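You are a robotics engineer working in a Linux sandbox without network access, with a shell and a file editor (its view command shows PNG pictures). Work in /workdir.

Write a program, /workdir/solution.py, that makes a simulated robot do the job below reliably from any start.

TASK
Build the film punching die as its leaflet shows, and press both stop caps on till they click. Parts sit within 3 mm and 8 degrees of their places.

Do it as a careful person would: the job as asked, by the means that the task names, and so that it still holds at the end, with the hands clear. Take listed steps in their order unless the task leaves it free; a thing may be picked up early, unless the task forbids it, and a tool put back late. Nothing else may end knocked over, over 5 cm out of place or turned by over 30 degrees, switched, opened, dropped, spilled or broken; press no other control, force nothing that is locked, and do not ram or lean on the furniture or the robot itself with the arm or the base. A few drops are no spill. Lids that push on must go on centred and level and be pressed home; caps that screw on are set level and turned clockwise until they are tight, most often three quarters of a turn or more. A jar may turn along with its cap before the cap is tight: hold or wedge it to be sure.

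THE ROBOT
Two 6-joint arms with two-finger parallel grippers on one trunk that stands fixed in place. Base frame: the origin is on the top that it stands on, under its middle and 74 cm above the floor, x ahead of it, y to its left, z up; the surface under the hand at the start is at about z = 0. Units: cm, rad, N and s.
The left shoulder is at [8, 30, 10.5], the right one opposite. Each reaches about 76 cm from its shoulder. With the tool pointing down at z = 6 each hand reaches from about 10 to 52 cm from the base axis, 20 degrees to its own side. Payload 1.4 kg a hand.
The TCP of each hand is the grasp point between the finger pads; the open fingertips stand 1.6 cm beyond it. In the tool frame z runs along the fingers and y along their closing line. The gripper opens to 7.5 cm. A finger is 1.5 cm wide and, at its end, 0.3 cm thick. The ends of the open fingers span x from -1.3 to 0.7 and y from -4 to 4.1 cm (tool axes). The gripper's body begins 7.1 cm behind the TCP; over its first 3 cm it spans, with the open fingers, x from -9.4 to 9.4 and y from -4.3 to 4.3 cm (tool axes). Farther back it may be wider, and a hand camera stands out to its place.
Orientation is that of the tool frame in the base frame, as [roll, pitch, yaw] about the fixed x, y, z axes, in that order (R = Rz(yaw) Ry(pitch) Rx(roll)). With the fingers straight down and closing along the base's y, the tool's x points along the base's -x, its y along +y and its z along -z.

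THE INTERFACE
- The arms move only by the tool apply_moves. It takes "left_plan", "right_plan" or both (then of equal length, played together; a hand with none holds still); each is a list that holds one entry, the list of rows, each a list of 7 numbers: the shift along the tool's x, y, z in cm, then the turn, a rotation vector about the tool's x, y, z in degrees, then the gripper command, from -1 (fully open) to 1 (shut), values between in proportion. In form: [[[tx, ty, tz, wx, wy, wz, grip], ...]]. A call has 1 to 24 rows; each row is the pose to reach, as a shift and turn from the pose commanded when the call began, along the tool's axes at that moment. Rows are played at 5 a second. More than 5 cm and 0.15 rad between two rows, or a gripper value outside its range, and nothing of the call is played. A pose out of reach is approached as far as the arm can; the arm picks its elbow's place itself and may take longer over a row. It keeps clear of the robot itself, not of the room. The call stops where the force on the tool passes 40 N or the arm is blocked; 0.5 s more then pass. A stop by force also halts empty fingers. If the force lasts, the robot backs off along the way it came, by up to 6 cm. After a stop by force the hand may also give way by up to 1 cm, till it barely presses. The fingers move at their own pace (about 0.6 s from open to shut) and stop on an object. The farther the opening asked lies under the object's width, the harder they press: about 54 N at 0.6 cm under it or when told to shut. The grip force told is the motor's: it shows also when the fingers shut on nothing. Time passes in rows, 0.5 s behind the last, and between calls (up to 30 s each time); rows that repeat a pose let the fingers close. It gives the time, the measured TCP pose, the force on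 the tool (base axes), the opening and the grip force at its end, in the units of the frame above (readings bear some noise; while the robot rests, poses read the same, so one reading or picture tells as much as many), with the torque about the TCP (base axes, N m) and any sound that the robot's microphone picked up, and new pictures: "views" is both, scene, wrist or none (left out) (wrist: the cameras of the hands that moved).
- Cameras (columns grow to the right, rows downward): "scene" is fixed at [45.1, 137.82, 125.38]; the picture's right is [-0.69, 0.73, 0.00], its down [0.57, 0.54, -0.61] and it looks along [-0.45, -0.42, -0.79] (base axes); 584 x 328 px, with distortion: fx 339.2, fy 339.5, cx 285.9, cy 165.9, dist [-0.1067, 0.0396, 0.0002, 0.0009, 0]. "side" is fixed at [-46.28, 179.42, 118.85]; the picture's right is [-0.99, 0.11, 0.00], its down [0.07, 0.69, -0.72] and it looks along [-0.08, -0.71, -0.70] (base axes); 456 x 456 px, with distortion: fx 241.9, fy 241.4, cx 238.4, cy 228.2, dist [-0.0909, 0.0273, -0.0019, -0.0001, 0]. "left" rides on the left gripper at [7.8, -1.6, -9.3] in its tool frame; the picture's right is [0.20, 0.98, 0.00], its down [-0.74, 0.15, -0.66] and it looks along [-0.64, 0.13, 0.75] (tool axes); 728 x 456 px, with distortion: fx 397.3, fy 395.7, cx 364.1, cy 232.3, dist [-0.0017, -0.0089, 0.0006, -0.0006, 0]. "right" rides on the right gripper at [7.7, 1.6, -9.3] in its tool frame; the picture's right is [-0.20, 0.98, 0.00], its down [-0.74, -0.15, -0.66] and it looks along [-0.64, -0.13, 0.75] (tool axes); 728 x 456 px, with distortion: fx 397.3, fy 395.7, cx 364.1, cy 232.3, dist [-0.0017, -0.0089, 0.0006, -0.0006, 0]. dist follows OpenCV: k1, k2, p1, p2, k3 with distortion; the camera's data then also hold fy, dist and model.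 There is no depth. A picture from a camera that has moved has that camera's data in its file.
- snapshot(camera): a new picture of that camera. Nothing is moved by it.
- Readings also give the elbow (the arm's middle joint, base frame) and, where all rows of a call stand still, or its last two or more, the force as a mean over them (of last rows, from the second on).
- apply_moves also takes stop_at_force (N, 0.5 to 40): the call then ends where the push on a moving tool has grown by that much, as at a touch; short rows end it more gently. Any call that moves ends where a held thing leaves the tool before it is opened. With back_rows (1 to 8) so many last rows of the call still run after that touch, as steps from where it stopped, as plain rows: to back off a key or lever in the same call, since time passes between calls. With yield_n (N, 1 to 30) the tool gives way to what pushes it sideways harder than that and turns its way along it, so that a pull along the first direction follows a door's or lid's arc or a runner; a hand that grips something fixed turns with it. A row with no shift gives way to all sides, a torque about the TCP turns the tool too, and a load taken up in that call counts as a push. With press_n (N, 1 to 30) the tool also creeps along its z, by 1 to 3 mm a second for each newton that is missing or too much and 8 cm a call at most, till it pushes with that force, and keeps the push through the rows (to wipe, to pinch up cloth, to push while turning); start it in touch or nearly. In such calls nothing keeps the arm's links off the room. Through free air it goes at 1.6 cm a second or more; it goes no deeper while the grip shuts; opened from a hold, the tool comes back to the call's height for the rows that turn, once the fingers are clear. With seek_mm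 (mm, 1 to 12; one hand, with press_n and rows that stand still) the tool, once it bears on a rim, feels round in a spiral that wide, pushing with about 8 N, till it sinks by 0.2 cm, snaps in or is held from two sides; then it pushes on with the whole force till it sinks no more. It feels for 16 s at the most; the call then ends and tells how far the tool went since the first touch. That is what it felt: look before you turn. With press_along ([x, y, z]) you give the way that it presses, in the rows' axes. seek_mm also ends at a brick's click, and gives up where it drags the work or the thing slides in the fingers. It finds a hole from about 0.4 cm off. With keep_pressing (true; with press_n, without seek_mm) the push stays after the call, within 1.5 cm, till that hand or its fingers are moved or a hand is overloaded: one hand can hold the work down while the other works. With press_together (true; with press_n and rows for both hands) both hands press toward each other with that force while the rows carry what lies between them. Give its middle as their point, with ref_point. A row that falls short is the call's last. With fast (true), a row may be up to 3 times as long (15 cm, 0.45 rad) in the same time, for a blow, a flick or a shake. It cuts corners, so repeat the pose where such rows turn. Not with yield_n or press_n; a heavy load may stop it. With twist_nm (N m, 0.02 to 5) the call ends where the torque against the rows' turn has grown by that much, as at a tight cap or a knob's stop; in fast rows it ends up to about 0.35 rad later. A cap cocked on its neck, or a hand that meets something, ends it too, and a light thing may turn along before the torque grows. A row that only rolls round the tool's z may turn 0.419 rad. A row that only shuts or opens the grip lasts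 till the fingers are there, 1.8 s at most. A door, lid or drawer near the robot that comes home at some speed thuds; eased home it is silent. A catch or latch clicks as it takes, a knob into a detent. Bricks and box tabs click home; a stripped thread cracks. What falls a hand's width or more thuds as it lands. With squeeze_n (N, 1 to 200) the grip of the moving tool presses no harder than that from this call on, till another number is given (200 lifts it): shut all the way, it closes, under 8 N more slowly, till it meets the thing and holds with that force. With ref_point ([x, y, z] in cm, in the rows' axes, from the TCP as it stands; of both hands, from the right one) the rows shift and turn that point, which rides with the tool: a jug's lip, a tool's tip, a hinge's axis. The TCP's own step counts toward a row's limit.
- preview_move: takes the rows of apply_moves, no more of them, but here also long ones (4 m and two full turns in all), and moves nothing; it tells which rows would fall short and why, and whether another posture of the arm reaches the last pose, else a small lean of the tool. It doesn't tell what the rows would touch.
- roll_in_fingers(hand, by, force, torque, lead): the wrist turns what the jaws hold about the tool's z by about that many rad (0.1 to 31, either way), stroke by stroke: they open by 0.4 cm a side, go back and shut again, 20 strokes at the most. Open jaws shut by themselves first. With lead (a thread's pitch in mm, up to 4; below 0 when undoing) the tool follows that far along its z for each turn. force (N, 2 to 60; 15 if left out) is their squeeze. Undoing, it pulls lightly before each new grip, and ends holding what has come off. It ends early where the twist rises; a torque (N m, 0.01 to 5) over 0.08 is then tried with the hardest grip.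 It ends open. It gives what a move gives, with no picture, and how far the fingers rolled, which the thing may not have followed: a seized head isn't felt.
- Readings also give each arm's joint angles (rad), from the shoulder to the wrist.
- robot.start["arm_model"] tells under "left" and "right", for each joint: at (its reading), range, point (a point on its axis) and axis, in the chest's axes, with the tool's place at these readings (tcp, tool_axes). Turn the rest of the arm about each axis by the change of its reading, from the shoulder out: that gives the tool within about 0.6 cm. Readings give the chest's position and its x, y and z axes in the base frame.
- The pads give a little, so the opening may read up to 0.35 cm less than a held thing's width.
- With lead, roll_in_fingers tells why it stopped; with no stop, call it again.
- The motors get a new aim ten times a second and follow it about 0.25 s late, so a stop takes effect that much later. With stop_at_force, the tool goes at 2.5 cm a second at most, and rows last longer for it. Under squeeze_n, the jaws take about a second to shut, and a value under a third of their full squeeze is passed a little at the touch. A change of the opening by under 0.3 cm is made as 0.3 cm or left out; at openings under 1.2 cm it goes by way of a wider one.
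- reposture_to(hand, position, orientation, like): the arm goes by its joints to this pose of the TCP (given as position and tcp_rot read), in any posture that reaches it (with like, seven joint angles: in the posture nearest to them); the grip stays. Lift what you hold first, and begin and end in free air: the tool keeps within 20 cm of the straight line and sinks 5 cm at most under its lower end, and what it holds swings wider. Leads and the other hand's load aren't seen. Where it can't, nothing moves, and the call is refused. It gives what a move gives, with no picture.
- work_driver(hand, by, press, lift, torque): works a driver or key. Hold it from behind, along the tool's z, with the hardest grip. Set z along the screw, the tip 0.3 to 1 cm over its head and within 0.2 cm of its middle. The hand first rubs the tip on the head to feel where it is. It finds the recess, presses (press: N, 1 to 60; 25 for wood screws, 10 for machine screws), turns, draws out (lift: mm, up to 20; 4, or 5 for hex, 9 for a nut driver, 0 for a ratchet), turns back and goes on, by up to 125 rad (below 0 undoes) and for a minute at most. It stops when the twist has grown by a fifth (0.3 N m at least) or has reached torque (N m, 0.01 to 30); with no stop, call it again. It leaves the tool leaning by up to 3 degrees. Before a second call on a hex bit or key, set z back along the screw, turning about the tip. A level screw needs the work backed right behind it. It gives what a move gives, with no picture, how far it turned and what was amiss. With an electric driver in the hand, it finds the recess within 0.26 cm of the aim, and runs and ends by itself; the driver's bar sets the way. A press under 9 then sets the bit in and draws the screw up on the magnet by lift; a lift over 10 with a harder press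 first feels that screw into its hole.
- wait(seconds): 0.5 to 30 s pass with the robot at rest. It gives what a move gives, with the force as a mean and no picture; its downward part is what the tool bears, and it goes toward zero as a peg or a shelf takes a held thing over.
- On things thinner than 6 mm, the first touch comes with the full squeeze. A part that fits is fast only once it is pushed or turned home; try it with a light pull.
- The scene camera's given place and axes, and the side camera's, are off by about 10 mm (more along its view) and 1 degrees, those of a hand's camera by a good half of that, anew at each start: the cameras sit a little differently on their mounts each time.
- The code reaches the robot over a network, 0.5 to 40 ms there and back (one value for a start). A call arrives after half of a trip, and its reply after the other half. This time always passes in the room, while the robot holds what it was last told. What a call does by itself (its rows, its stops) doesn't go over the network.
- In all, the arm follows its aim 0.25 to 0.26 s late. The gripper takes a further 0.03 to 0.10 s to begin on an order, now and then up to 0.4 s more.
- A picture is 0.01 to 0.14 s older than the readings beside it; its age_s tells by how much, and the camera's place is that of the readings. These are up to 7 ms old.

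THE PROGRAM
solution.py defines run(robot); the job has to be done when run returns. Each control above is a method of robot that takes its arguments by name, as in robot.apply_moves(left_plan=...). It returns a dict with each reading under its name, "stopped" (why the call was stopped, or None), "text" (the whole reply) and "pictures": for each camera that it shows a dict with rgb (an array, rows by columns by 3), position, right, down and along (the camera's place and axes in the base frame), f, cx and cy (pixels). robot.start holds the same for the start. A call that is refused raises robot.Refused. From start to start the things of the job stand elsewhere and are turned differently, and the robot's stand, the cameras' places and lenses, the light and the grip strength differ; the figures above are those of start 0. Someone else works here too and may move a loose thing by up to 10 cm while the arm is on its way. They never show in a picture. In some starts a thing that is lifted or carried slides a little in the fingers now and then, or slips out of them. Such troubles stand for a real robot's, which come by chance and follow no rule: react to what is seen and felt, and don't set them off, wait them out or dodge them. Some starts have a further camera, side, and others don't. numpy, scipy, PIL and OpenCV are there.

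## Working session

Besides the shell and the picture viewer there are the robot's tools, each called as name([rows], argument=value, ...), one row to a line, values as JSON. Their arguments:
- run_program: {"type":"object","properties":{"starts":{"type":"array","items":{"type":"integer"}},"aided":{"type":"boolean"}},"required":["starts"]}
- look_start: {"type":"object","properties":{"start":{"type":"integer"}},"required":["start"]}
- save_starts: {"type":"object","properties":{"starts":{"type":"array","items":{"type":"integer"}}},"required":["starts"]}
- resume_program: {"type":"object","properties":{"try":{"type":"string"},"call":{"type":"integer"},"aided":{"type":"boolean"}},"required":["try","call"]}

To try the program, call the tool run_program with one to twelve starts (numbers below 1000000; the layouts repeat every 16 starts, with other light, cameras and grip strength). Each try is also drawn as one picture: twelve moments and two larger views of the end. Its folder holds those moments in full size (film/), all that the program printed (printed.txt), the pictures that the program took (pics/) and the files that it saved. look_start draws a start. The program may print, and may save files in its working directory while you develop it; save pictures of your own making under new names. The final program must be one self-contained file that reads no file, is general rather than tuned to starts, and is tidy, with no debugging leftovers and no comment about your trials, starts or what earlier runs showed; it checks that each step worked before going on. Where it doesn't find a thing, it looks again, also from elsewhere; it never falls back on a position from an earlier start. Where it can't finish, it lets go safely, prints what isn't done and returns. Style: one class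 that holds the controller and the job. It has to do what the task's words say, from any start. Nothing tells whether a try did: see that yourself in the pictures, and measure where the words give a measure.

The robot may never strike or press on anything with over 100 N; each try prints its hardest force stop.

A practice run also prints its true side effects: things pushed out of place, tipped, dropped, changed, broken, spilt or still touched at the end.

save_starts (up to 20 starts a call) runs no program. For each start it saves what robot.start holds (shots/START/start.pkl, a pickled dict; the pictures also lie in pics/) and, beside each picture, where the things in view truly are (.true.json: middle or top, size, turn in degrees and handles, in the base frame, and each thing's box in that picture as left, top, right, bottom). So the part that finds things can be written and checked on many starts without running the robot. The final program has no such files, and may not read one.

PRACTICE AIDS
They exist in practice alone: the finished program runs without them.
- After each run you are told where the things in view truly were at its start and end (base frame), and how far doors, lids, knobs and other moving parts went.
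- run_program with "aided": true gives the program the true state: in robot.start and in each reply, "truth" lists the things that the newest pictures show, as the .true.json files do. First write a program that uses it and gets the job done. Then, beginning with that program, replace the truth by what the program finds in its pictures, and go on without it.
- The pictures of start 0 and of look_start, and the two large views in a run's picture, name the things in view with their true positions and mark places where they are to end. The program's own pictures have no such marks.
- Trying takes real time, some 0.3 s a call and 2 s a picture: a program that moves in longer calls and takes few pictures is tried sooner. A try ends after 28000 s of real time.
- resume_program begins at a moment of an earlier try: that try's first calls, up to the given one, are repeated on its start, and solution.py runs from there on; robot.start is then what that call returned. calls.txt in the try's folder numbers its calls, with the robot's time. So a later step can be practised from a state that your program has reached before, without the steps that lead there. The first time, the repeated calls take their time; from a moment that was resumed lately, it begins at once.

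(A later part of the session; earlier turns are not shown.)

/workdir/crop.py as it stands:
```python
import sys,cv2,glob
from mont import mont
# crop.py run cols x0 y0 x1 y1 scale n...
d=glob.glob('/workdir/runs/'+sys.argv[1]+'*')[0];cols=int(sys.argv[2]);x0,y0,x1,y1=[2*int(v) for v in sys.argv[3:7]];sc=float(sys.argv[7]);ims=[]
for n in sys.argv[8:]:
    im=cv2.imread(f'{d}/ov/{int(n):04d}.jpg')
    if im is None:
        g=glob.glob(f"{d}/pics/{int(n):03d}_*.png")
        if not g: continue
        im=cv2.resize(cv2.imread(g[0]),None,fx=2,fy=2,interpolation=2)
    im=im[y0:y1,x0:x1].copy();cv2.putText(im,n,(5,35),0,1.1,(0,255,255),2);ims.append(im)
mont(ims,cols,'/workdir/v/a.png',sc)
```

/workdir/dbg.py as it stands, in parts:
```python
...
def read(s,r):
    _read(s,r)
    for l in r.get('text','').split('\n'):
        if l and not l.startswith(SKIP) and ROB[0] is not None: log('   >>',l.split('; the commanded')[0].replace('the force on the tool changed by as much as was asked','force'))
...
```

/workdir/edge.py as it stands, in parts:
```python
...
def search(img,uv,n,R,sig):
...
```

```bash
cd /workdir; sed -n 4,120p runs/054_start337/log.txt | grep -v "fit base\|>> force" | cut -c1-190 | head -70
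```

```text
[30] PLAN dowel [24.82 -6.33] left cost 1.6 pitch 0.35 grasp 163 163 
[34]    fit rack (-0.18 -0.02 -0.02|0.0 0.5 -0.1) 0.99/192
[37]    fit rack (0.05 0.00 0.04|-0.1 -0.1 0.1) 0.99/185
[41]    fit rack (0.10 0.07 0.00|0.0 -0.1 0.1) 0.94/175
[43] PICKED width 0.68 hold (-0.01 0.00 0.07|-0.0 -0.1 0.0)
[47]    fit dowel (-0.04 0.04 -0.00|-0.0 0.0 0.0) 0.64/69
[47]    fit dowel (-0.04 0.04 -0.00|-0.0 0.4 0.0) 0.65/69
[47]    fit dowel (-0.04 0.04 0.00|-0.0 0.4 0.0) 0.65/69
[47]   offset [-0.03 -0.02  2.43] hold (-0.05 0.04 0.04|-0.1 -0.1 0.0) TRUE [27.5, 15.5, 5.2] yaw -92.0 tilt 1
[49]    fit dowel (-0.04 0.04 -0.00|0.0 0.0 -0.0) 0.57/69
[49]    fit dowel (-0.04 0.04 -0.00|-0.0 0.9 0.0) 0.60/69
[49]    fit dowel (-0.04 0.04 -0.00|0.0 0.8 -0.0) 0.59/69
[49]   offset [0.01 0.01 2.05] hold (-0.05 0.04 0.04|0.0 -0.1 -0.0) TRUE [27.5, 15.5, 4.8] yaw -91.0 tilt 1
[53]    fit dowel (-0.04 0.04 -0.00|-0.0 0.1 0.0) 0.59/69
[53]    fit dowel (-0.04 0.04 -0.00|-0.0 1.2 0.0) 0.62/69
[53]    fit dowel (-0.04 0.04 -0.00|-0.0 1.2 0.0) 0.62/69
[53]   offset [0.01 0.   1.63] hold (-0.04 0.04 0.04|-0.0 -0.0 0.0) TRUE [27.5, 15.5, 4.4] yaw -91.0 tilt 1
[54]    >> stopped in row 7 (left hand): force
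[55]    >> stopped in row 7 (left hand): force
[55]   press 10 dz 0.03 F [ 0.5 -0.7  1. ]
[56]    fit dowel (-0.04 0.04 -0.00|-0.0 0.1 0.1) 0.68/69
[56]    fit dowel (-0.04 0.04 -0.00|-0.0 0.9 0.0) 0.69/69
[56]    fit dowel (-0.04 0.04 -0.00|-0.0 0.8 0.0) 0.69/60
[56]   offset [ 0.07 -0.09  1.35] hold (-0.04 0.04 0.04|-0.1 -0.1 0.0) TRUE [27.6, 15.4, 4.1] yaw -91.0 tilt 1
[60]    fit dowel (-0.04 0.04 -0.00|-0.0 0.0 0.0) 0.58/69
[60]    fit dowel (-0.04 0.04 -0.00|-0.0 1.1 0.0) 0.63/69
[60]    fit dowel (-0.04 0.04 -0.00|-0.0 1.2 0.0) 0.63/69
[60]   offset [-0.04  0.06  2.  ] hold (-0.05 0.04 0.04|-0.0 -0.1 0.0) TRUE [27.4, 15.6, 4.8] yaw -91.0 tilt 0
[64]    fit dowel (-0.04 0.04 -0.00|-0.0 0.1 0.1) 0.61/69
[64]    fit dowel (-0.03 0.04 -0.00|-0.0 1.1 0.0) 0.66/69
[64]    fit dowel (-0.03 0.04 -0.00|-0.0 1.1 0.0) 0.66/69
[64]   offset [-0.1  -0.03  1.6 ] hold (-0.04 0.04 0.04|-0.1 -0.0 0.0) TRUE [27.4, 15.5, 4.4] yaw -92.0 tilt 1
[68]    fit dowel (-0.04 0.04 -0.00|-0.0 0.1 0.0) 0.58/69
[68]    fit dowel (-0.04 0.04 -0.00|-0.0 1.2 0.0) 0.62/69
[68]    fit dowel (-0.04 0.04 -0.00|-0.0 1.3 0.0) 0.62/69
[68]   offset [-0.03  0.01  1.68] hold (-0.04 0.04 0.04|-0.0 -0.1 0.0) TRUE [27.5, 15.5, 4.4] yaw -91.0 tilt 1
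[69]    >> stopped in row 8 (left hand): force
[70]    >> stopped in row 5 (left hand): force
[70]   press 10 dz 0.03 F [-1.9  0.7 -0.3]
[71]    fit dowel (-0.04 0.03 -0.00|-0.0 0.1 0.0) 0.61/68
[71]    fit dowel (-0.03 0.03 -0.00|-0.0 1.3 0.0) 0.66/68
[71]    fit dowel (-0.03 0.03 -0.00|-0.0 1.4 0.0) 0.65/68
[71]   offset [ 0.11 -0.14  1.4 ] hold (-0.04 0.03 0.04|-0.0 -0.1 0.0) TRUE [27.6, 15.4, 4.2] yaw -91.0 tilt 0
[76]    fit dowel (-0.05 0.04 -0.00|-0.0 -0.0 0.0) 0.59/69
[76]    fit dowel (-0.05 0.04 -0.00|-0.0 -0.1 0.0) 0.59/69
[76]    fit dowel (-0.05 0.04 -0.00|-0.0 0.1 0.0) 0.60/69
[76]   offset [-0.01  0.08  2.15] hold (-0.05 0.04 0.04|-0.0 -0.1 0.0) TRUE [27.5, 15.6, 4.9] yaw -91.0 tilt 1
[80]    fit dowel (-0.04 0.03 -0.00|-0.0 0.1 0.0) 0.57/68
[80]    fit dowel (-0.04 0.03 -0.00|-0.0 1.4 0.0) 0.63/68
[80]    fit dowel (-0.04 0.03 -0.00|-0.0 1.5 0.0) 0.62/69
[80]   offset [0.04 0.03 1.64] hold (-0.05 0.03 0.04|-0.0 -0.1 0.0) TRUE [27.5, 15.6, 4.4] yaw -92.0 tilt 1
[84]    fit dowel (-0.04 0.04 -0.00|-0.0 0.0 0.0) 0.61/69
[84]    fit dowel (-0.04 0.04 -0.00|0.0 1.5 -0.0) 0.63/69
[84]    fit dowel (-0.04 0.04 -0.00|0.0 1.5 -0.0) 0.63/69
[84]   offset [0.01 0.02 1.71] hold (-0.05 0.04 0.04|-0.0 -0.1 0.0) TRUE [27.5, 15.5, 4.5] yaw -91.0 tilt 1
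[85]    >> stopped in row 8 (left hand): force
[86]    >> stopped in row 6 (left hand): force
[86]   press 10 dz 0.06 F [-0.7 -0.2 -0.2]
[87]    fit dowel (-0.04 0.04 -0.00|-0.0 0.1 0.1) 0.61/69
[87]    fit dowel (-0.03 0.04 -0.00|-0.0 1.5 0.0) 0.68/69
[87]    fit dowel (-0.03 0.04 -0.00|-0.0 1.5 0.0) 0.69/69
[87]   offset [ 0.11 -0.13  1.38] hold (-0.04 0.04 0.04|-0.1 -0.1 0.0) TRUE [27.6, 15.4, 4.2] yaw -91.0 tilt 0
[92]    fit dowel (-0.05 0.04 -0.00|-0.0 0.0 0.0) 0.56/69
[92]    fit dowel (-0.04 0.04 -0.00|-0.0 0.6 0.0) 0.60/69
[92]    fit dowel (-0.04 0.04 0.00|-0.0 0.7 0.0) 0.60/69
[92]   offset [0.03 0.   2.12] hold (-0.05 0.04 0.04|-0.0 -0.1 0.0) TRUE [27.5, 15.5, 4.9] yaw -92.0 tilt 1
[95]    fit dowel (-0.04 0.04 -0.00|-0.0 0.1 0.0) 0.57/69
[95]    fit dowel (-0.04 0.04 -0.00|-0.0 1.5 0.0) 0.63/69
[95]    fit dowel (-0.04 0.04 -0.00|-0.0 1.5 0.0) 0.63/69
[95]   offset [-0.02  0.02  1.73] hold (-0.05 0.04 0.04|-0.0 -0.1 0.0) TRUE [27.5, 15.5, 4.5] yaw -92.0 tilt 1
```

```bash
cd /workdir; grep -n "STEP\|SEARCH\|CHANGES\|SETBACK\|PLAN\|PUT ASIDE\|SET DOWN\|IDENT\|PICKED" runs/054_start338/log.txt | cut -c1-200 | tail -32; n=$(grep -n "STEP 4" runs/054_start338/log.txt | cut -d: -f1); sed -n "$n,+60p" runs/054_start338/log.txt | grep -v "fit base\|>> force"| cut -c1-170
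```

```text
54:[79] PLAN dowel [23.26  8.13] left cost -5.2 pitch -0.35 grasp 28 36 
58:[92] PICKED width 0.65 hold (0.09 -0.00 -0.06|0.0 -0.3 -0.0)
102:[117] STEP 2 die plate t=196 real 248
103:[119] PLAN die plate [34.56 56.5 ] left cost 3.3 pitch 0.00 grasp 0 0 
107:[132] PICKED width 5.59 hold (-0.01 0.00 -0.12|0.0 -0.1 0.0)
175:[182] STEP 3 guide plate t=278 real 379
176:[184] PLAN guide plate [14.28 46.98] left cost 2.3 pitch 0.00 grasp 0 0 
180:[198] PICKED width 5.59 hold (0.00 0.00 -0.10|0.0 0.1 0.0)
208:[222] STEP 4 pilot punch t=333 real 460
209:[236] PLAN pilot punch [8.84 1.34] left cost -1.1 pitch 0.55 grasp 109 21 
235:[258] PICKED width 1.16 hold (-0.42 0.00 0.12|-0.0 -0.2 0.0)
298:[300] SETBACK the pilot punch is not on its seat
299:[300] SEARCH pilot punch 0
300:[311] CHANGES [array([25.86, 21.48,  2.17]), array([25.44, 38.41,  2.17])]
301:[316] IDENTIFIED [25.86 21.48  2.17] nothing 
302:[321] IDENTIFIED [25.44 38.41  2.17] lying pilot punch [26.82 39.71] -118 TRUE [27.1, 36.0, 5.4] yaw 30.0 tilt 89
303:[325] PLAN lying pilot punch [26.82 39.71] left cost 6.7 pitch 0.00 grasp 6 6 STAGE [14.   57.11] lying pilot punch
344:[340] PICKED width 1.08 hold (0.09 0.00 0.08|0.0 0.3 0.0)
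345:[340] SET DOWN
348:[342] SETBACK the pilot punch slipped out of the fingers
349:[344] SEARCH pilot punch 0
350:[354] CHANGES []
352:[354] SEARCH pilot punch 1
353:[392] CHANGES [array([28.5 , 23.29,  2.2 ])]
354:[397] IDENTIFIED [28.5  23.29  2.2 ] nothing TRUE [27.1, 36.0, 5.4] yaw 30.0 tilt 89
356:[397] SEARCH pilot punch 2
357:[434] CHANGES [array([25.98, 44.58,  0.  ])]
358:[440] IDENTIFIED [25.98 44.58  0.  ] nothing 
360:[440] SEARCH pilot punch 3
361:[477] CHANGES []
363:[477] SEARCH pilot punch 4
364:[515] CHANGES []
[222] STEP 4 pilot punch t=333 real 460
[236] PLAN pilot punch [8.84 1.34] left cost -1.1 pitch 0.55 grasp 109 21 
[240]    fit pilot punch (0.35 0.15 0.70|-0.0 0.0 -0.0) 0.82/73
[243]    fit pilot punch (0.60 0.22 0.43|-0.0 0.1 0.0) 0.71/73
[246]    >> stopped in row 8 (left hand): force
[247]    >> stopped in row 6 (left hand): force
[248]    >> left hand out of reach, approached as far as the arm can: row 7 (row 7: the arm would meet the robot's body; short by 0.4 cm and 0.0 rad)
[249]    >> left hand out of reach, approached as far as the arm can: row 1 (row 1: the arm would meet the robot's body; short by 0.3 cm and 0.0 rad)
[249]   press 9 dz 0.39 F [1.7 0.3 8.7]
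[255]    fit pilot punch (-0.20 -0.01 0.03|0.0 0.0 0.0) 0.45/75
[255]    fit pilot punch (0.80 0.38 0.48|-0.0 0.0 0.0) 0.67/75
[255]    fit pilot punch (0.09 0.39 0.48|-0.0 0.0 0.0) 0.67/75
[255]    fit pilot punch (0.45 -0.24 0.48|-0.0 0.0 0.0) 0.67/75
[255]    fit pilot punch (0.02 0.72 -0.28|0.0 0.0 0.0) 0.12/44
[255]    fit pilot punch (1.51 0.38 0.48|-0.0 0.0 0.0) 0.67/75
[255]    fit pilot punch (1.14 1.00 0.47|-0.0 0.0 0.0) 0.68/75
[255]    fit pilot punch (0.46 1.01 0.49|-0.0 0.0 0.0) 0.65/75
[255]    fit pilot punch (-0.62 0.39 0.49|-0.0 0.0 0.0) 0.68/75
[255]    fit pilot punch (-0.34 -0.45 0.49|-0.0 0.0 0.0) 0.67/75
[255]    fit pilot punch (-0.18 0.06 0.21|0.0 0.0 -0.0) 0.18/45
[255]    fit pilot punch (0.37 -0.04 -0.49|-0.0 0.0 0.0) 0.14/48
[255]    fit pilot punch (-0.51 -0.16 -0.62|-0.0 0.0 -0.0) 0.24/46
[255]    fit pilot punch (0.04 0.57 -0.46|-0.0 0.0 -0.0) 0.23/51
[255]    fit pilot punch (1.95 1.22 0.48|-0.0 0.0 0.0) 0.67/75
[255]    fit pilot punch (0.30 -0.04 -0.38|-0.0 0.0 -0.0) 0.19/44
[255]    fit pilot punch (1.01 0.61 -0.35|-0.0 0.0 -0.0) 0.18/57
[255]    fit pilot punch (-0.09 -0.12 -0.27|0.0 -0.0 0.0) 0.19/48
[258] PICKED width 1.16 hold (-0.42 0.00 0.12|-0.0 -0.2 0.0)
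[263]    fit pilot punch (0.02 0.19 -0.00|0.0 -0.0 -0.1) 0.45/66
[263]    fit pilot punch (-0.07 0.18 -0.00|-0.0 0.2 0.0) 0.49/62
[263]    fit pilot punch (0.11 0.12 0.00|0.0 13.5 -0.0) 0.51/64
[263]    fit guide plate (-0.05 -0.02 -0.02|0.1 0.2 -0.0) 0.90/366
[263]   offset [ 0.04 -0.05  2.39] hold (-0.42 -0.00 0.12|0.0 -0.2 -0.0) TRUE [27.7, 35.0, 7.0] yaw 10.0 tilt 3
[267]    fit pilot punch (-0.06 0.17 -0.00|-0.0 0.0 0.0) 0.50/62
[267]    fit pilot punch (0.32 -0.04 0.00|0.0 0.9 -0.0) 0.31/61
[267]    fit pilot punch (0.11 0.13 -0.00|-0.0 14.6 -0.0) 0.49/63
[267]    fit guide plate (0.01 -0.07 -0.01|0.1 -0.1 -0.3) 0.90/362
[267]   offset [-0.02 -0.05  1.94] hold (-0.42 -0.00 0.12|0.0 -0.2 -0.0) TRUE [27.7, 35.0, 6.6] yaw 11.0 tilt 2
[268]    >> stopped in row 12 (left hand): force
[269]    >> stopped in row 7 (left hand): force
[269]   press 10 dz -0.41 F [-1.5 -0.2 -1.1]
[270]    fit pilot punch (-0.05 0.21 -0.00|-0.0 -0.0 0.0) 0.52/52
[270]    fit pilot punch (-0.08 0.06 -0.00|-0.0 0.6 0.0) 0.38/51
[270]    fit pilot punch (-0.09 0.09 -0.00|-0.0 1.4 0.0) 0.41/50
[270]    fit guide plate (-0.02 -0.03 0.00|-0.0 0.0 0.0) 0.90/359
[270]   offset [0.25 0.04 1.  ] hold (-0.42 -0.00 0.12|0.0 -0.2 -0.0) TRUE [27.7, 34.8, 5.7] yaw 11.0 tilt 2
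[271]    >> stopped in row 7 (left hand): force
[272]    >> stopped in row 15 (left hand): force
[273]    >> stopped in row 13 (left hand): force
[273]   press 12 dz -0.76 F [0.  0.  1.3]
[274]    fit pilot punch (0.02 -0.03 0.00|0.0 -0.0 0.0) 0.20/43
[274]    fit pilot punch (-0.59 0.01 0.00|0.0 1.1 -0.0) 0.30/42
[274]    fit pilot punch (0.77 -0.05 0.00|0.0 -5.7 0.0) 0.39/48
[274]    fit guide plate (-0.05 0.09 0.02|-0.0 -0.1 0.2) 0.89/371
[274]   offset [ 2.64  1.19 -0.19] hold (-0.42 -0.00 0.12|0.0 -0.2 -0.0) TRUE [28.2, 33.7, 5.1] yaw 25.0 tilt 56
[280]    fit pilot punch (-0.00 0.00 0.00|-0.0 -0.0 0.0) 0.23/59
[280]    fit pilot punch (-0.79 -0.10 0.00|-0.0 -1.4 0.1) 0.40/53
[280]    fit pilot punch (-0.90 -0.09 0.00|-0.0 5.1 0.0) 0.46/53
[280]    fit guide plate (0.07 -0.00 -0.00|0.0 0.1 -0.1) 0.91/369
[280]   offset [-0.01 -0.06  2.19] hold (-0.42 -0.00 0.12|0.0 -0.2 -0.0) TRUE [27.1, 36.0, 7.9] yaw 26.0 tilt 64
[284]    fit pilot punch (0.13 0.00 -0.00|-0.0 0.0 0.0) 0.27/60
```

```bash
cd /workdir; python3 crop.py 054_start338 4 220 120 540 440 0.5 240 243 255 263 267 270 274 280 2>/dev/null; cat src/b_shapes.py | sed -n 150,296p
```

```text
    return shape


def cap_shape():
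    shape = new_shape()
    add_rod(shape, 0, 0, 1.0, 0, 1.47)
    add_prism(shape, circle(0, 0, 0.7), 1.47, 1.8)
    add_ring(shape, 0, 0, 0.7, 1.8, 12)
    add_ring(shape, 0, 0, 0.99, 1.47, 24)
    add_ring(shape, 0, 0, 0.99, 0, 32)
    add_ring(shape, 0, 0, 0.61, 0, 24)
    return shape


# Where the fingertips are seen to end, and where they touch.
TIP, TOUCH = 1.6, 2.0
# Cuts through a finger: height over its tip, front x, back x, thickness.
FINGER = np.array([(0.0, 0.7, -0.8, 0.174), (2.674, 0.728, -3.1, 0.638), (6.0, 0.763, -6.2, 2.012), (8.7, 0.8, -9.4, 3.1)])


def hand_shape(opening):
    """The gripper as something that hides things from its own camera, in the tool frame."""
    shape = new_shape()
    for side in (-1, 1):
        for cuts in (FINGER[:2], FINGER[1:]):
            add_solid(shape, np.array([(x, side * (opening / 2 + y), TIP - h) for h, front, back, thick in cuts
                                       for x in (front, back) for y in (-0.1, thick)]))
    add_prism(shape, oblong(-4.2, 0, 10.6, 14), -10, -6.1)
    return shape


def finger_outline(opening):
    """The edges of the fingers that stand out against the background."""
    shape = new_shape()
    for side in (-1, 1):
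        pad = side * opening / 2
        outer = [(front, pad + side * thick, TIP - h) for h, front, _, thick in FINGER]
        add_line(shape, outer[0], outer[1], 0.15)
        add_line(shape, outer[1], outer[2], 0.25)
        add_line(shape, (0.7, pad, TIP + 0.018), (0.7, pad + side * 0.2, TIP + 0.018))
        if opening > 5:
            add_line(shape, (-1.134, pad, TIP - 0.3), (-3.839, pad + side * 0.017, TIP - 4))
            add_line(shape, (0.6, pad - side * 0.1, TIP), (-0.5, pad - side * 0.1, TIP), 0.2)
    return shape


def edge_samples(shape, eye):
    points, ways, eye = [shape.points], [shape.ways], carry(inv(shape.rod_frame), eye)
    for x, y, radius, heights in shape.rods:
        toward = eye[:2] - (x, y)
        spread = np.arccos(min(1.0, radius / norm(toward)))
        for angle in np.arctan2(toward[1], toward[0]) + np.array([-spread, spread]):
            foot = np.array([x + radius * np.cos(angle), y + radius * np.sin(angle), 0])
            points.append(carry(shape.rod_frame, foot + heights[:, None] * UP))
            ways.append(np.tile(shape.rod_frame[:3, 2], (len(heights), 1)))
    return np.vstack(points), np.vstack(ways)


def hidden(shape, pose, eye, points, margin=0.06):
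    """Which of the points a shape, grown by a margin, hides from the eye."""
    back = inv(pose)
    eye, rays = carry(back, eye), (points - eye) @ pose[:3, :3]
    out = np.zeros(len(points), bool)
    for planes in shape.solids:
        slope = rays @ planes[:, :3].T
        cross = -(planes[:, :3] @ eye + planes[:, 3] - margin) / np.where(np.abs(slope) < 1e-9, 1e-9, slope)
        enter = np.where(slope <= -1e-9, cross, 0).max(1)
        leave = np.where(slope > -1e-9, cross, 1).min(1)
        out |= np.maximum(enter, 0) < np.minimum(leave, 1)
    return out


def gap_to(shape, pose, points):
    """How far the points lie outside a shape. Heights are known best, so a gap over it counts fourfold."""
    local = carry(inv(pose), points)
    weights = [1 + 3 * (planes[:, :3] @ pose[2, :3] > 0.9) for planes in shape.solids]
    return np.min([((local @ planes[:, :3].T + planes[:, 3]) * weight).max(-1) for planes, weight in zip(shape.solids, weights)], 0)


def hand_points(opening):
    """Points on the fingers and on the underside of the gripper and its camera, in the tool frame."""
    points = [(x, y, -7.1) for x in np.linspace(-9.4, 1.5, 8) for y in np.linspace(-4.3, 4.3, 6)]
    points += [(x, y, z) for x, z in ((3, -8), (4.6, -8), (6.2, -8), (7.8, -7.8), (9.6, -9.0)) for y in np.linspace(-3, 3, 5)]
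    for h in (TIP - TOUCH, 0, 0.5, 1.1, 1.8, 2.7, 3.6, 4.5, 5.5, 6.5):
        back, thick = -0.8 - 1.32 * max(h, 0), np.interp(h, FINGER[:, 0], FINGER[:, 3])
        points += [(x, side * (opening / 2 + y), TIP - h) for x in np.linspace(back, 0.7, 3 + int(1.3 * h)) for y in (-0.1, thick) for side in (-1, 1)]
    return np.array(points)


# Points round and under each of the wrist's joints, with room to spare.
WRIST = np.vstack([np.c_[circle(0, 0, 7.5, 10), np.full(10, -3.5)], np.c_[circle(0, 0, 3, 6), np.full(6, -6)]])


def kind(part, shape, colour, top, outline, turns):
    """What a thing looks like from above: its colour, the height and outline of its top, and in how
    many turns it looks alike (0: round)."""
    tall = max(top, shape.corners[:, 2].max())
    return Bag(part=part, shape=shape, colour=colour, top=top, tall=tall, outline=outline, turns=turns, own=np.eye(4), then=None)


BLOCKS = {"square punch": (1.5, 1.5), "window punch": (3.0, 2.6)}
KINDS = {name: kind(name, *looks) for name, *looks in (
    ("base", base_shape(), "pale", BASE_TOP, oblong(0, 0, 8.4, 19.2), 2),
    ("rack", rack_shape(), "pale", RACK_TOP, oblong(0, 0, 8.8, 13.2), 1),
    ("dowel", dowel_shape(), "pale", 4.0, circle(0, 0, 0.4), 0),
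    ("die plate", plate_shape(1.0), "dark", 1.0, oblong(0, 0, 12, 5.6), 1),
    ("guide plate", plate_shape(0.8), "yellow", 0.8, oblong(0, 0, 12, 5.6), 1),
    ("pilot punch", pilot_shape(), "pale", PUNCH_TALL, circle(0, 0, 0.65), 0),
    ("square punch", block_punch_shape(1.5, 1.5), "pale", PUNCH_TALL, oblong(0, 0, 1.5, 1.5), 4),
    ("window punch", block_punch_shape(3.0, 2.6), "pale", PUNCH_TALL, oblong(0, 0, 3.0, 2.6), 2),
    ("spring", spring_shape(), "yellow", 3.7, circle(0, 0, 1.05), 0),
    ("top plate", top_plate_shape(), "red", 1.2, oblong(0, 0, 18.4, 4.8), 2),
    ("cap", cap_shape(), "dark", 1.6, circle(0, 0, 1.0), 0))}


def fallen(part, quarters, yaw, turns, then):
    """A small part that has been yawed and then tipped over about y by quarter turns. One quarter turn
    back makes it the kind named by then. The part's own frame lies at the pose own."""
    upright = KINDS[part]
    width = np.ptp(upright.outline @ flat(0, 0, yaw)[:2, :2].T, axis=0)
    turn = frame((0, quarters * np.pi / 2, 0)) @ flat(0, 0, yaw)
    if quarters == 1:
        own, outline = shift(-upright.tall / 2, 0, width[0] / 2) @ turn, oblong(0, 0, upright.tall, width[1])
        top = width[0] * (1 if upright.turns else 0.7)
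    else:
        own, outline, top = shift(z=upright.tall) @ turn, oblong(0, 0, *width) if turns else upright.outline, upright.tall
    shape = block_punch_shape(*BLOCKS[part], own) if part in BLOCKS else moved(pilot_shape(0.15) if part == "pilot punch" else upright.shape, own)
    out = kind(part, shape, upright.colour, top, outline, turns)
    out.own, out.then = own, then
    return out


KINDS.update({f"{how} {part}": fallen(part, *rest) for how, part, *rest in (
    ("lying", "dowel", 1, 0, 2, "dowel"),
    ("lying", "spring", 1, 0, 2, "spring"),
    ("lying", "cap", 1, 0, 1, "cap"),
    ("lying", "pilot punch", 1, 0, 1, "pilot punch"),
    ("lying", "square punch", 1, 0, 1, "square punch"),
    ("lying", "window punch", 1, np.pi / 2, 1, "window punch"),
    ("edgewise", "window punch", 1, 0, 1, "window punch"),
    ("upturned", "cap", 2, 0, 0, "lying cap"),
    ("upturned", "pilot punch", 2, 0, 0, "lying pilot punch"),
    ("upturned", "square punch", 2, 0, 4, "lying square punch"),
    ("upturned", "window punch", 2, np.pi / 2, 2, "lying window punch"))})
# A plate that lies upside down looks like its mirror image.
MIRROR, UPTURNED = np.diag([-1.0, 1, 1, 1]), {"upturned die plate": "die plate", "upturned guide plate": "guide plate"}
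KINDS.update({name: Bag(**dict(vars(KINDS[part]), shape=moved(KINDS[part].shape, MIRROR), own=MIRROR)) for name, part in UPTURNED.items()})
```

View /workdir/v/a.png

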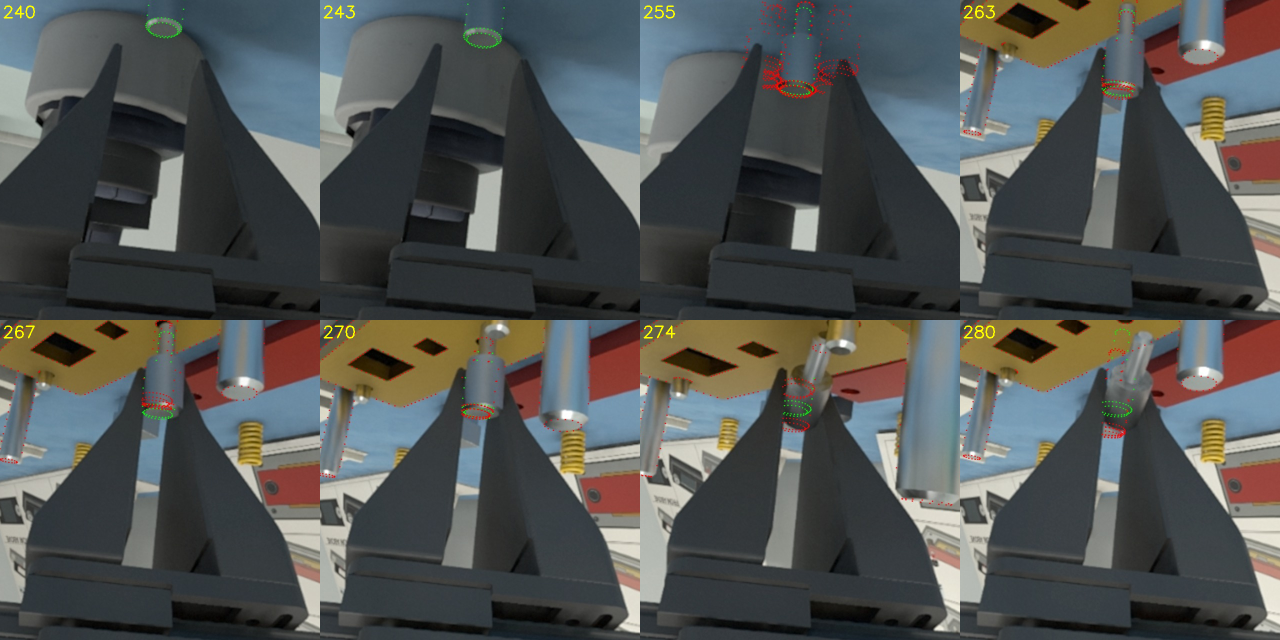

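```bash
cd /workdir; python3 t46.py 03 04 05 | cut -c1-200; sed -n 1,150p src/b_shapes.py
```

```text
dowel 1980 near pct [0.25 0.48 0.54 0.63 0.72] best [0.38 0.54 0.59 0.66 0.74] count [41. 61.]
      (0.53, 0.68, 60, True, '046_start291', '[47]', '(0.26 0.01 0.22|-0.0 -0.8 0.0)')
      (0.55, 0.57, 77, True, '046_start299', '[82]', '(-0.01 0.00 -0.17|0.0 -0.3 0.0)')
      (0.55, 0.68, 77, True, '032_start223', '[47]', '(0.14 0.01 -0.24|-0.1 0.7 0.0)')
      (0.56, 0.57, 60, True, '054_start343', '[47]', '(-0.10 0.07 -0.22|-0.0 -0.0 0.0)')
      (0.57, 0.57, 77, True, '033_start231', '[92]', '(-0.07 -0.02 -0.14|-0.0 -0.2 -0.0)')
die plate 683 near pct [0.35 0.55 0.64 0.88 0.91] best [0.62 0.63 0.65 0.88 0.91] count [139. 174.]
guide plate 614 near pct [0.41 0.66 0.9  0.94 0.96] best [0.86 0.88 0.9  0.94 0.96] count [138. 172.]
pilot punch 585 near pct [0.2  0.49 0.6  0.7  0.75] best [0.32 0.51 0.65 0.72 0.76] count [56. 67.]
      (0.45, 0.51, 66, True, '054_start338', '[263]', '(-0.42 -0.00 0.12|0.0 -0.2 -0.0)')
      (0.61, 0.63, 72, True, '036_start255', '[261]', '(0.03 0.05 0.06|-0.0 0.1 0.0)')
      (0.62, 0.7, 67, True, '046_start301', '[242]', '(-0.03 0.04 -0.09|0.1 -0.0 -0.0)')
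      (0.63, 0.69, 70, True, '047_start283', '[274]', '(0.16 0.06 0.05|0.1 -0.1 0.0)')
      (0.64, 0.64, 68, True, '054_start341', '[238]', '(-0.10 0.12 -0.04|-0.0 -0.2 0.0)')
square punch 609 near pct [0.5  0.54 0.6  0.68 0.73] best [0.51 0.56 0.6  0.7  0.75] count [47. 59.]
      (0.52, 0.57, 59, True, '030_start212', '[354]', '(0.03 0.00 0.10|0.0 0.3 0.0)')
      (0.53, 0.53, 66, True, '032_start212', '[434]', '(0.26 0.00 0.20|0.0 0.3 0.0)')
      (0.58, 0.58, 66, True, '053_start334', '[334]', '(-0.00 0.06 -0.03|-0.0 -0.0 -0.0)')
      (0.59, 0.59, 68, True, '033_start231', '[307]', '(0.05 0.03 -0.16|0.0 -0.2 -0.0)')
      (0.59, 0.61, 67, True, '031_start222', '[436]', '(0.23 0.07 0.05|0.1 0.1 -0.0)')
window punch 857 near pct [0.58 0.63 0.69 0.77 0.8 ] best [0.6  0.65 0.7  0.77 0.81] count [108. 124.]
      (0.58, 0.6, 125, True, '033_start227', '[386]', '(0.04 0.01 -0.04|0.0 0.2 0.1)')
      (0.63, 0.63, 125, True, '046_start303', '[392]', '(0.09 -0.01 0.10|-0.1 0.4 0.1)')
      (0.63, 0.65, 124, True, '031_start216', '[404]', '(-0.06 -0.01 0.08|-0.0 0.2 0.0)')
      (0.64, 0.79, 125, True, '031_start223', '[421]', '(0.15 0.00 0.10|-0.0 0.2 0.1)')
      (0.66, 0.66, 125, True, '042_start271', '[544]', '(-0.29 -0.02 -0.01|-0.0 0.2 -0.0)')
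spring 990 near pct [0.4  0.52 0.59 0.65 0.7 ] best [0.47 0.59 0.62 0.68 0.72] count [65. 84.]
      (0.4, 0.67, 84, True, '047_start269', '[942]', '(0.13 -0.02 0.16|-0.1 -1.6 0.0)')
      (0.47, 0.49, 85, True, '042_start267', '[525]', '(0.19 -0.00 -0.07|-0.0 0.0 -0.0)')
      (0.52, 0.6, 84, True, '031_start224', '[541]', '(0.08 0.00 0.06|0.0 -0.0 0.0)')
      (0.55, 0.64, 84, True, '031_start222', '[523]', '(0.09 0.00 0.01|0.0 0.2 0.0)')
      (0.56, 0.63, 85, True, '030_start212', '[465]', '(0.02 0.07 0.12|0.1 0.0 -0.0)')
top plate 665 near pct [0.29 0.49 0.89 0.98 0.99] best [0.42 0.87 0.94 0.98 0.99] count [ 75. 100.]
cap 973 near pct [0.42 0.52 0.6  0.72 0.76] best [0.48 0.57 0.64 0.73 0.77] count [50. 67.]
      (0.49, 0.49, 67, True, '033_start232', '[796]', '(0.15 0.00 0.01|-0.0 0.1 -0.0)')
      (0.58, 0.58, 67, True, '033_start231', '[625]', '(-0.44 -0.06 -0.05|-0.0 -0.0 0.0)')
      (0.58, 0.66, 67, True, '030_start213', '[491]', '(-0.09 0.06 -0.11|0.0 0.2 -0.0)')
      (0.59, 0.63, 66, True, '031_start218', '[509]', '(-0.01 0.07 0.01|-0.0 0.1 -0.0)')
      (0.6, 0.6, 67, True, '046_start288', '[697]', '(0.01 0.03 0.05|0.0 0.1 0.0)')


# ---------------------------------------------------------------- shapes
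# A shape has sharp edges (sample points and directions), rods (cylinders along z of the rods' frame, whose
# outline depends on the eye) and convex solids (half-spaces) that hide things and stand in the way.

def new_shape():
    return Bag(points=np.zeros((0, 3)), ways=np.zeros((0, 3)), rods=[], rod_frame=np.eye(4), solids=[], corners=np.zeros((0, 3)))


def moved(shape, pose):
    return Bag(points=carry(pose, shape.points), ways=shape.ways @ pose[:3, :3].T, rods=shape.rods, rod_frame=pose @ shape.rod_frame,
               solids=[planes @ inv(pose) for planes in shape.solids], corners=carry(pose, shape.corners))


def add_line(shape, a, b, gap=0.3):
    a, b = np.array(a, float), np.array(b, float)
    count = max(3, int(norm(b - a) / gap))
    along = np.arange(1, count + 1)[:, None] / (count + 1)
    shape.points = np.vstack([shape.points, a + along * (b - a)])
    shape.ways = np.vstack([shape.ways, np.tile(unit(b - a), (count, 1))])


def oblong(x, y, length, width):
    return np.array([(x + a * length / 2, y + b * width / 2) for a, b in ((-1, -1), (1, -1), (1, 1), (-1, 1))])


def circle(x, y, radius, count=16):
    angle = np.arange(count) * 2 * np.pi / count
    return np.c_[x + radius * np.cos(angle), y + radius * np.sin(angle)]


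def add_outline(shape, outline, z, gap=0.25):
    for a, b in zip(outline, np.roll(outline, -1, 0)):
        add_line(shape, (*a, z), (*b, z), gap)


def add_ring(shape, x, y, radius, z, count=16):
    ring = circle(0, 0, 1, count)
    shape.points = np.vstack([shape.points, np.c_[ring * radius + (x, y), np.full(count, z)]])
    shape.ways = np.vstack([shape.ways, np.c_[-ring[:, 1], ring[:, 0], np.zeros(count)]])


def add_solid(shape, corners):
    shape.solids.append(np.unique(ConvexHull(corners).equations.round(6), axis=0))
    shape.corners = np.vstack([shape.corners, corners])


def add_prism(shape, outline, low, high):
    add_solid(shape, np.array([(x, y, z) for x, y in outline for z in (low, high)]))


def add_block(shape, outline, low, high, gap, foot_gap=None):
    add_prism(shape, outline, low, high)
    add_outline(shape, outline, high, gap)
    if foot_gap:
        add_outline(shape, outline, low, foot_gap)


def add_rod(shape, x, y, radius, low, high, gap=0.2):
    shape.rods.append((x, y, radius, np.linspace(low, high, max(3, int((high - low) / gap)) + 2)[1:-1]))
    add_prism(shape, circle(x, y, radius), low, high)


BASE_TOP, PILLAR_TOP, PILLAR_Y, DOWEL_Y = 2.2, 8.5, 7.8, 5.0
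RACK_TOP, RACK_DOWELS = 1.6, ((-2.6, 2.4), (-2.6, -2.4))
WINDOW_AT, SQUARE_AT, PILOT_AT = (1.95, -0.7), (-1.3, -0.2), (-3.3, 0.9)
PUNCH_TALL, SHANK = 3.3, 1.5


def base_shape():
    shape = new_shape()
    add_block(shape, oblong(0, 0, 8.4, 19.2), 0.6, BASE_TOP, 0.45)
    add_prism(shape, oblong(0, 0, 9.0, 19.8), 0, 0.6)
    for side in (-1, 1):
        add_rod(shape, 0, side * PILLAR_Y, 0.6, BASE_TOP, PILLAR_TOP - 0.15, 0.45)
        add_ring(shape, 0, side * PILLAR_Y, 0.45, PILLAR_TOP)
        add_ring(shape, 0, side * DOWEL_Y, 0.42, BASE_TOP, 20)
        for x in (-3.2, 3.2):
            add_ring(shape, x, side * 8.4, 0.35, BASE_TOP + 0.03, 12)
    return shape


def rack_shape():
    shape = new_shape()
    add_block(shape, oblong(0, 0, 8.8, 13.2), 0, RACK_TOP, 0.45, 0.9)
    add_outline(shape, oblong(2.4, 4.2, 2.27, 2.66), RACK_TOP)
    add_outline(shape, oblong(2.4, -0.4, 1.16, 1.16), RACK_TOP)
    add_ring(shape, 2.4, -4.4, 0.375, RACK_TOP, 12)
    for y in (-5.6, 5.6):
        add_ring(shape, -3.4, y, 0.35, RACK_TOP + 0.03, 12)
    return shape


def plate_shape(thick):
    shape = new_shape()
    add_block(shape, oblong(0, 0, 12.0, 5.6), 0, thick, 0.4, 0.8)
    for x in (-DOWEL_Y, DOWEL_Y):
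        add_ring(shape, x, 0, 0.43, thick)
    add_outline(shape, oblong(*WINDOW_AT, 2.56, 2.18), thick)
    add_outline(shape, oblong(*SQUARE_AT, 1.06, 1.06), thick, 0.2)
    add_ring(shape, *PILOT_AT, 0.32, thick, 12)
    return shape


def top_plate_shape():
    shape = new_shape()
    add_block(shape, oblong(0, 0, 18.4, 4.8), 0, 1.2, 0.45, 0.9)
    for x in (-PILLAR_Y, PILLAR_Y):
        add_ring(shape, x, 0, 0.64, 1.2, 24)
    return shape


def dowel_shape():
    shape = new_shape()
    add_rod(shape, 0, 0, 0.4, 0.12, 3.88)
    for radius, z in ((0.28, 4.0), (0.4, 3.88), (0.4, 0.12)):
        add_ring(shape, 0, 0, radius, z)
    return shape


def block_punch_shape(length, width, pose=np.eye(4)):
    """Its sides mirror what is round them, so it is mostly the upper faces that count."""
    shape = new_shape()
    for inset, low, high in ((0.02, SHANK, PUNCH_TALL), (0.48, 0, SHANK)):
        corners = carry(pose, [(x, y, z) for x, y in oblong(0, 0, length - inset, width - inset) for z in (low, high)])
        low, high = corners.min(0), corners.max(0)
        add_block(shape, oblong(*(low + high)[:2] / 2, *(high - low)[:2]), low[2], high[2], 0.1, 0.3 if inset > 0.1 else 0.6)
    return shape


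def pilot_shape(gap=0.5):
    shape = new_shape()
    add_rod(shape, 0, 0, 0.65, SHANK, PUNCH_TALL - 0.12, gap)
    add_rod(shape, 0, 0, 0.28, 0, SHANK, gap)
    add_ring(shape, 0, 0, 0.53, PUNCH_TALL, 24)
    add_ring(shape, 0, 0, 0.65, PUNCH_TALL - 0.12, 32)
    add_ring(shape, 0, 0, 0.28, 0, 12)
    if gap < 0.5:
        add_ring(shape, 0, 0, 0.65, SHANK, 32)
    return shape


def spring_shape():
    shape = new_shape()
    add_rod(shape, 0, 0, 1.05, 0.2, 3.5)
    add_ring(shape, 0, 0, 0.68, 3.6)
    add_ring(shape, 0, 0, 1.07, 3.5, 24)
    add_ring(shape, 0, 0, 1.05, 0.2, 24)
    return shape
```

```bash
cd /workdir; cat > t50.py <<'EOF'
"""holds with consecutive failing fits"""
import sys,glob,re,collections,numpy as np
N=0
for pat in sys.argv[1:]:
  for f in sorted(glob.glob(f'runs/{pat}*/log.txt')):
    L=open(f).read().split('\n');held=None;cur=[];seq=[]
    for l in L:
        if ' PLAN ' in l and 'none' not in l: name=re.search(r'PLAN (.*?) \[',l)[1]
        if 'PICKED' in l: held=name;cur=[];seq=[]
        if held and('HEIGHT' in l or 'SETBACK' in l or 'SET DOWN' in l):
            if 'plate' not in held:
                N+=1
                b=[s<.55 for s,_,_ in seq]
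                if any(x and y for x,y in zip(b,b[1:])) or any(s<.45 for s,_,_ in seq): print(f.split('/')[1],held,l[:50],' '.join('%s%.2f(z%s,t%s)'%('*'*(s<.55),s,z,t) for s,z,t in seq[:14]))
            held=None
        if held and ('fit '+held+' (') in l: cur.append(float(re.search(r'\) (\S+)/',l)[1]))
        if held and ' offset ' in l and cur:
            best=cur[0]
            for c in cur[1:]: best=c if c>best+.1 else best
            t=re.search(r'tilt (\d+)',l)
            seq.append((best,'%.1f'%float(re.search(r'offset \[(.*?)\]',l)[1].split()[2]),t[1] if t else '?'));cur=[]
print(N)
EOF
python3 t50.py 03 04 05 | cut -c1-330
```

```text
030_start212 square punch [374] HEIGHT square punch 0.06 TRUE [27.3, 1.8, 4. *0.52(z2.5,t1) *0.50(z2.1,t1) *0.52(z1.9,t0) *0.54(z1.7,t0) 0.64(z0.1,t0) 0.60(z0.1,t1)
033_start232 cap [920] SETBACK the hand does not get to its place *0.49(z2.7,t0) *0.42(z2.2,t0) *0.49(z1.9,t12) 0.59(z1.9,t12) 0.57(z1.3,t4) *0.46(z1.4,t0) *0.52(z1.4,t0) *0.54(z1.4,t0) 0.55(z1.4,t0) *0.53(z1.7,t0) *0.54(z1.6,t0) 0.57(z1.2,t0) 0.57(z1.2,t0) 0.57(z1.1,t0)
042_start267 spring [549] HEIGHT spring 0.15 TRUE [27.5, 2.7, 4.1] yaw *0.47(z7.3,t1) *0.48(z6.9,t0) *0.52(z6.6,t0) *0.48(z6.4,t0) *0.47(z3.2,t0) 0.74(z0.4,t1)
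054_start337 dowel [248] SETBACK the dowel does not go in 0.64(z2.4,t1) 0.57(z2.0,t1) 0.59(z1.6,t1) 0.68(z1.4,t1) 0.58(z2.0,t0) 0.61(z1.6,t1) 0.58(z1.7,t1) 0.61(z1.4,t0) 0.59(z2.1,t1) 0.57(z1.6,t1) 0.61(z1.7,t1) 0.61(z1.4,t0) 0.56(z2.1,t1) 0.57(z1.7,t1)
054_start337 dowel [352] SETBACK the dowel does not go in 0.60(z2.4,t0) 0.57(z2.0,t0) 0.55(z1.7,t0) 0.57(z1.3,t0) 0.61(z2.1,t0) 0.61(z1.6,t0) 0.66(z1.3,t0) 0.75(z0.8,t13) 0.66(z2.0,t17) *0.51(z1.6,t17) 0.56(z1.7,t17) *0.54(z0.9,t16) 0.55(z0.4,t16) *0.54(z2.0,t21)
054_start337 dowel [592] SETBACK the dowel does not go in 0.62(z2.7,t0) 0.56(z1.9,t0) 0.61(z1.6,t0) 0.62(z1.4,t0) 0.65(z2.0,t0) 0.61(z1.7,t0) 0.64(z1.4,t0) *0.52(z2.1,t0) 0.56(z1.7,t0) 0.59(z1.4,t0) 0.56(z2.2,t1) 0.56(z1.7,t1) 0.56(z1.7,t1) 0.59(z1.4,t0)
054_start337 dowel [832] SETBACK the dowel does not go in 0.66(z2.5,t0) 0.61(z1.9,t0) 0.60(z1.6,t0) 0.64(z1.1,t0) 0.58(z0.9,t2) 0.60(z2.0,t3) 0.59(z1.6,t3) 0.65(z1.0,t2) 0.63(z0.8,t6) 0.57(z1.8,t7) *0.54(z1.4,t6) 0.58(z1.4,t7) 0.55(z1.4,t6) 0.56(z2.0,t6)
054_start338 pilot punch [292] HEIGHT pilot punch None TRUE [27.1, 36.0, 5. *0.45(z2.4,t3) *0.50(z1.9,t2) *0.52(z1.0,t2) *0.39(z-0.2,t56) *0.40(z2.2,t64) *0.27(z1.7,t65) *0.44(z-0.3,t64) *0.31(z-0.3,t64)
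054_start340 dowel [740] SETBACK the dowel does not go in 0.71(z2.6,t0) 0.70(z1.9,t1) 0.61(z1.7,t1) 0.76(z1.3,t1) 0.73(z1.4,t2) 0.70(z2.0,t5) 0.69(z1.8,t4) 0.67(z1.7,t4) 0.73(z1.3,t3) 0.69(z2.1,t5) 0.70(z1.8,t4) 0.70(z1.7,t5) 0.75(z1.2,t3) *0.54(z-0.4,t60)
054_start343 dowel [229] SETBACK the dowel does not go in 0.56(z2.6,t1) 0.60(z1.9,t0) 0.56(z1.7,t0) *0.53(z1.7,t0) 0.65(z1.4,t0) 0.59(z2.0,t0) 0.56(z1.8,t0) 0.59(z1.4,t1) 0.58(z2.0,t0) 0.61(z1.6,t0) 0.56(z1.8,t0) 0.63(z1.4,t0) *0.52(z2.1,t1) 0.55(z1.8,t0)
054_start343 dowel [328] SETBACK the dowel does not go in 0.60(z2.6,t0) *0.51(z2.0,t0) 0.55(z1.5,t0) 0.55(z1.1,t0) *0.54(z0.7,t5) *0.51(z2.3,t7) *0.49(z1.6,t7) *0.50(z1.4,t7) *0.48(z1.9,t7) *0.45(z1.8,t7) 0.57(z1.2,t6) *0.48(z0.6,t15) *0.38(z2.1,t16) *0.31(z1.6,t16)
968
```

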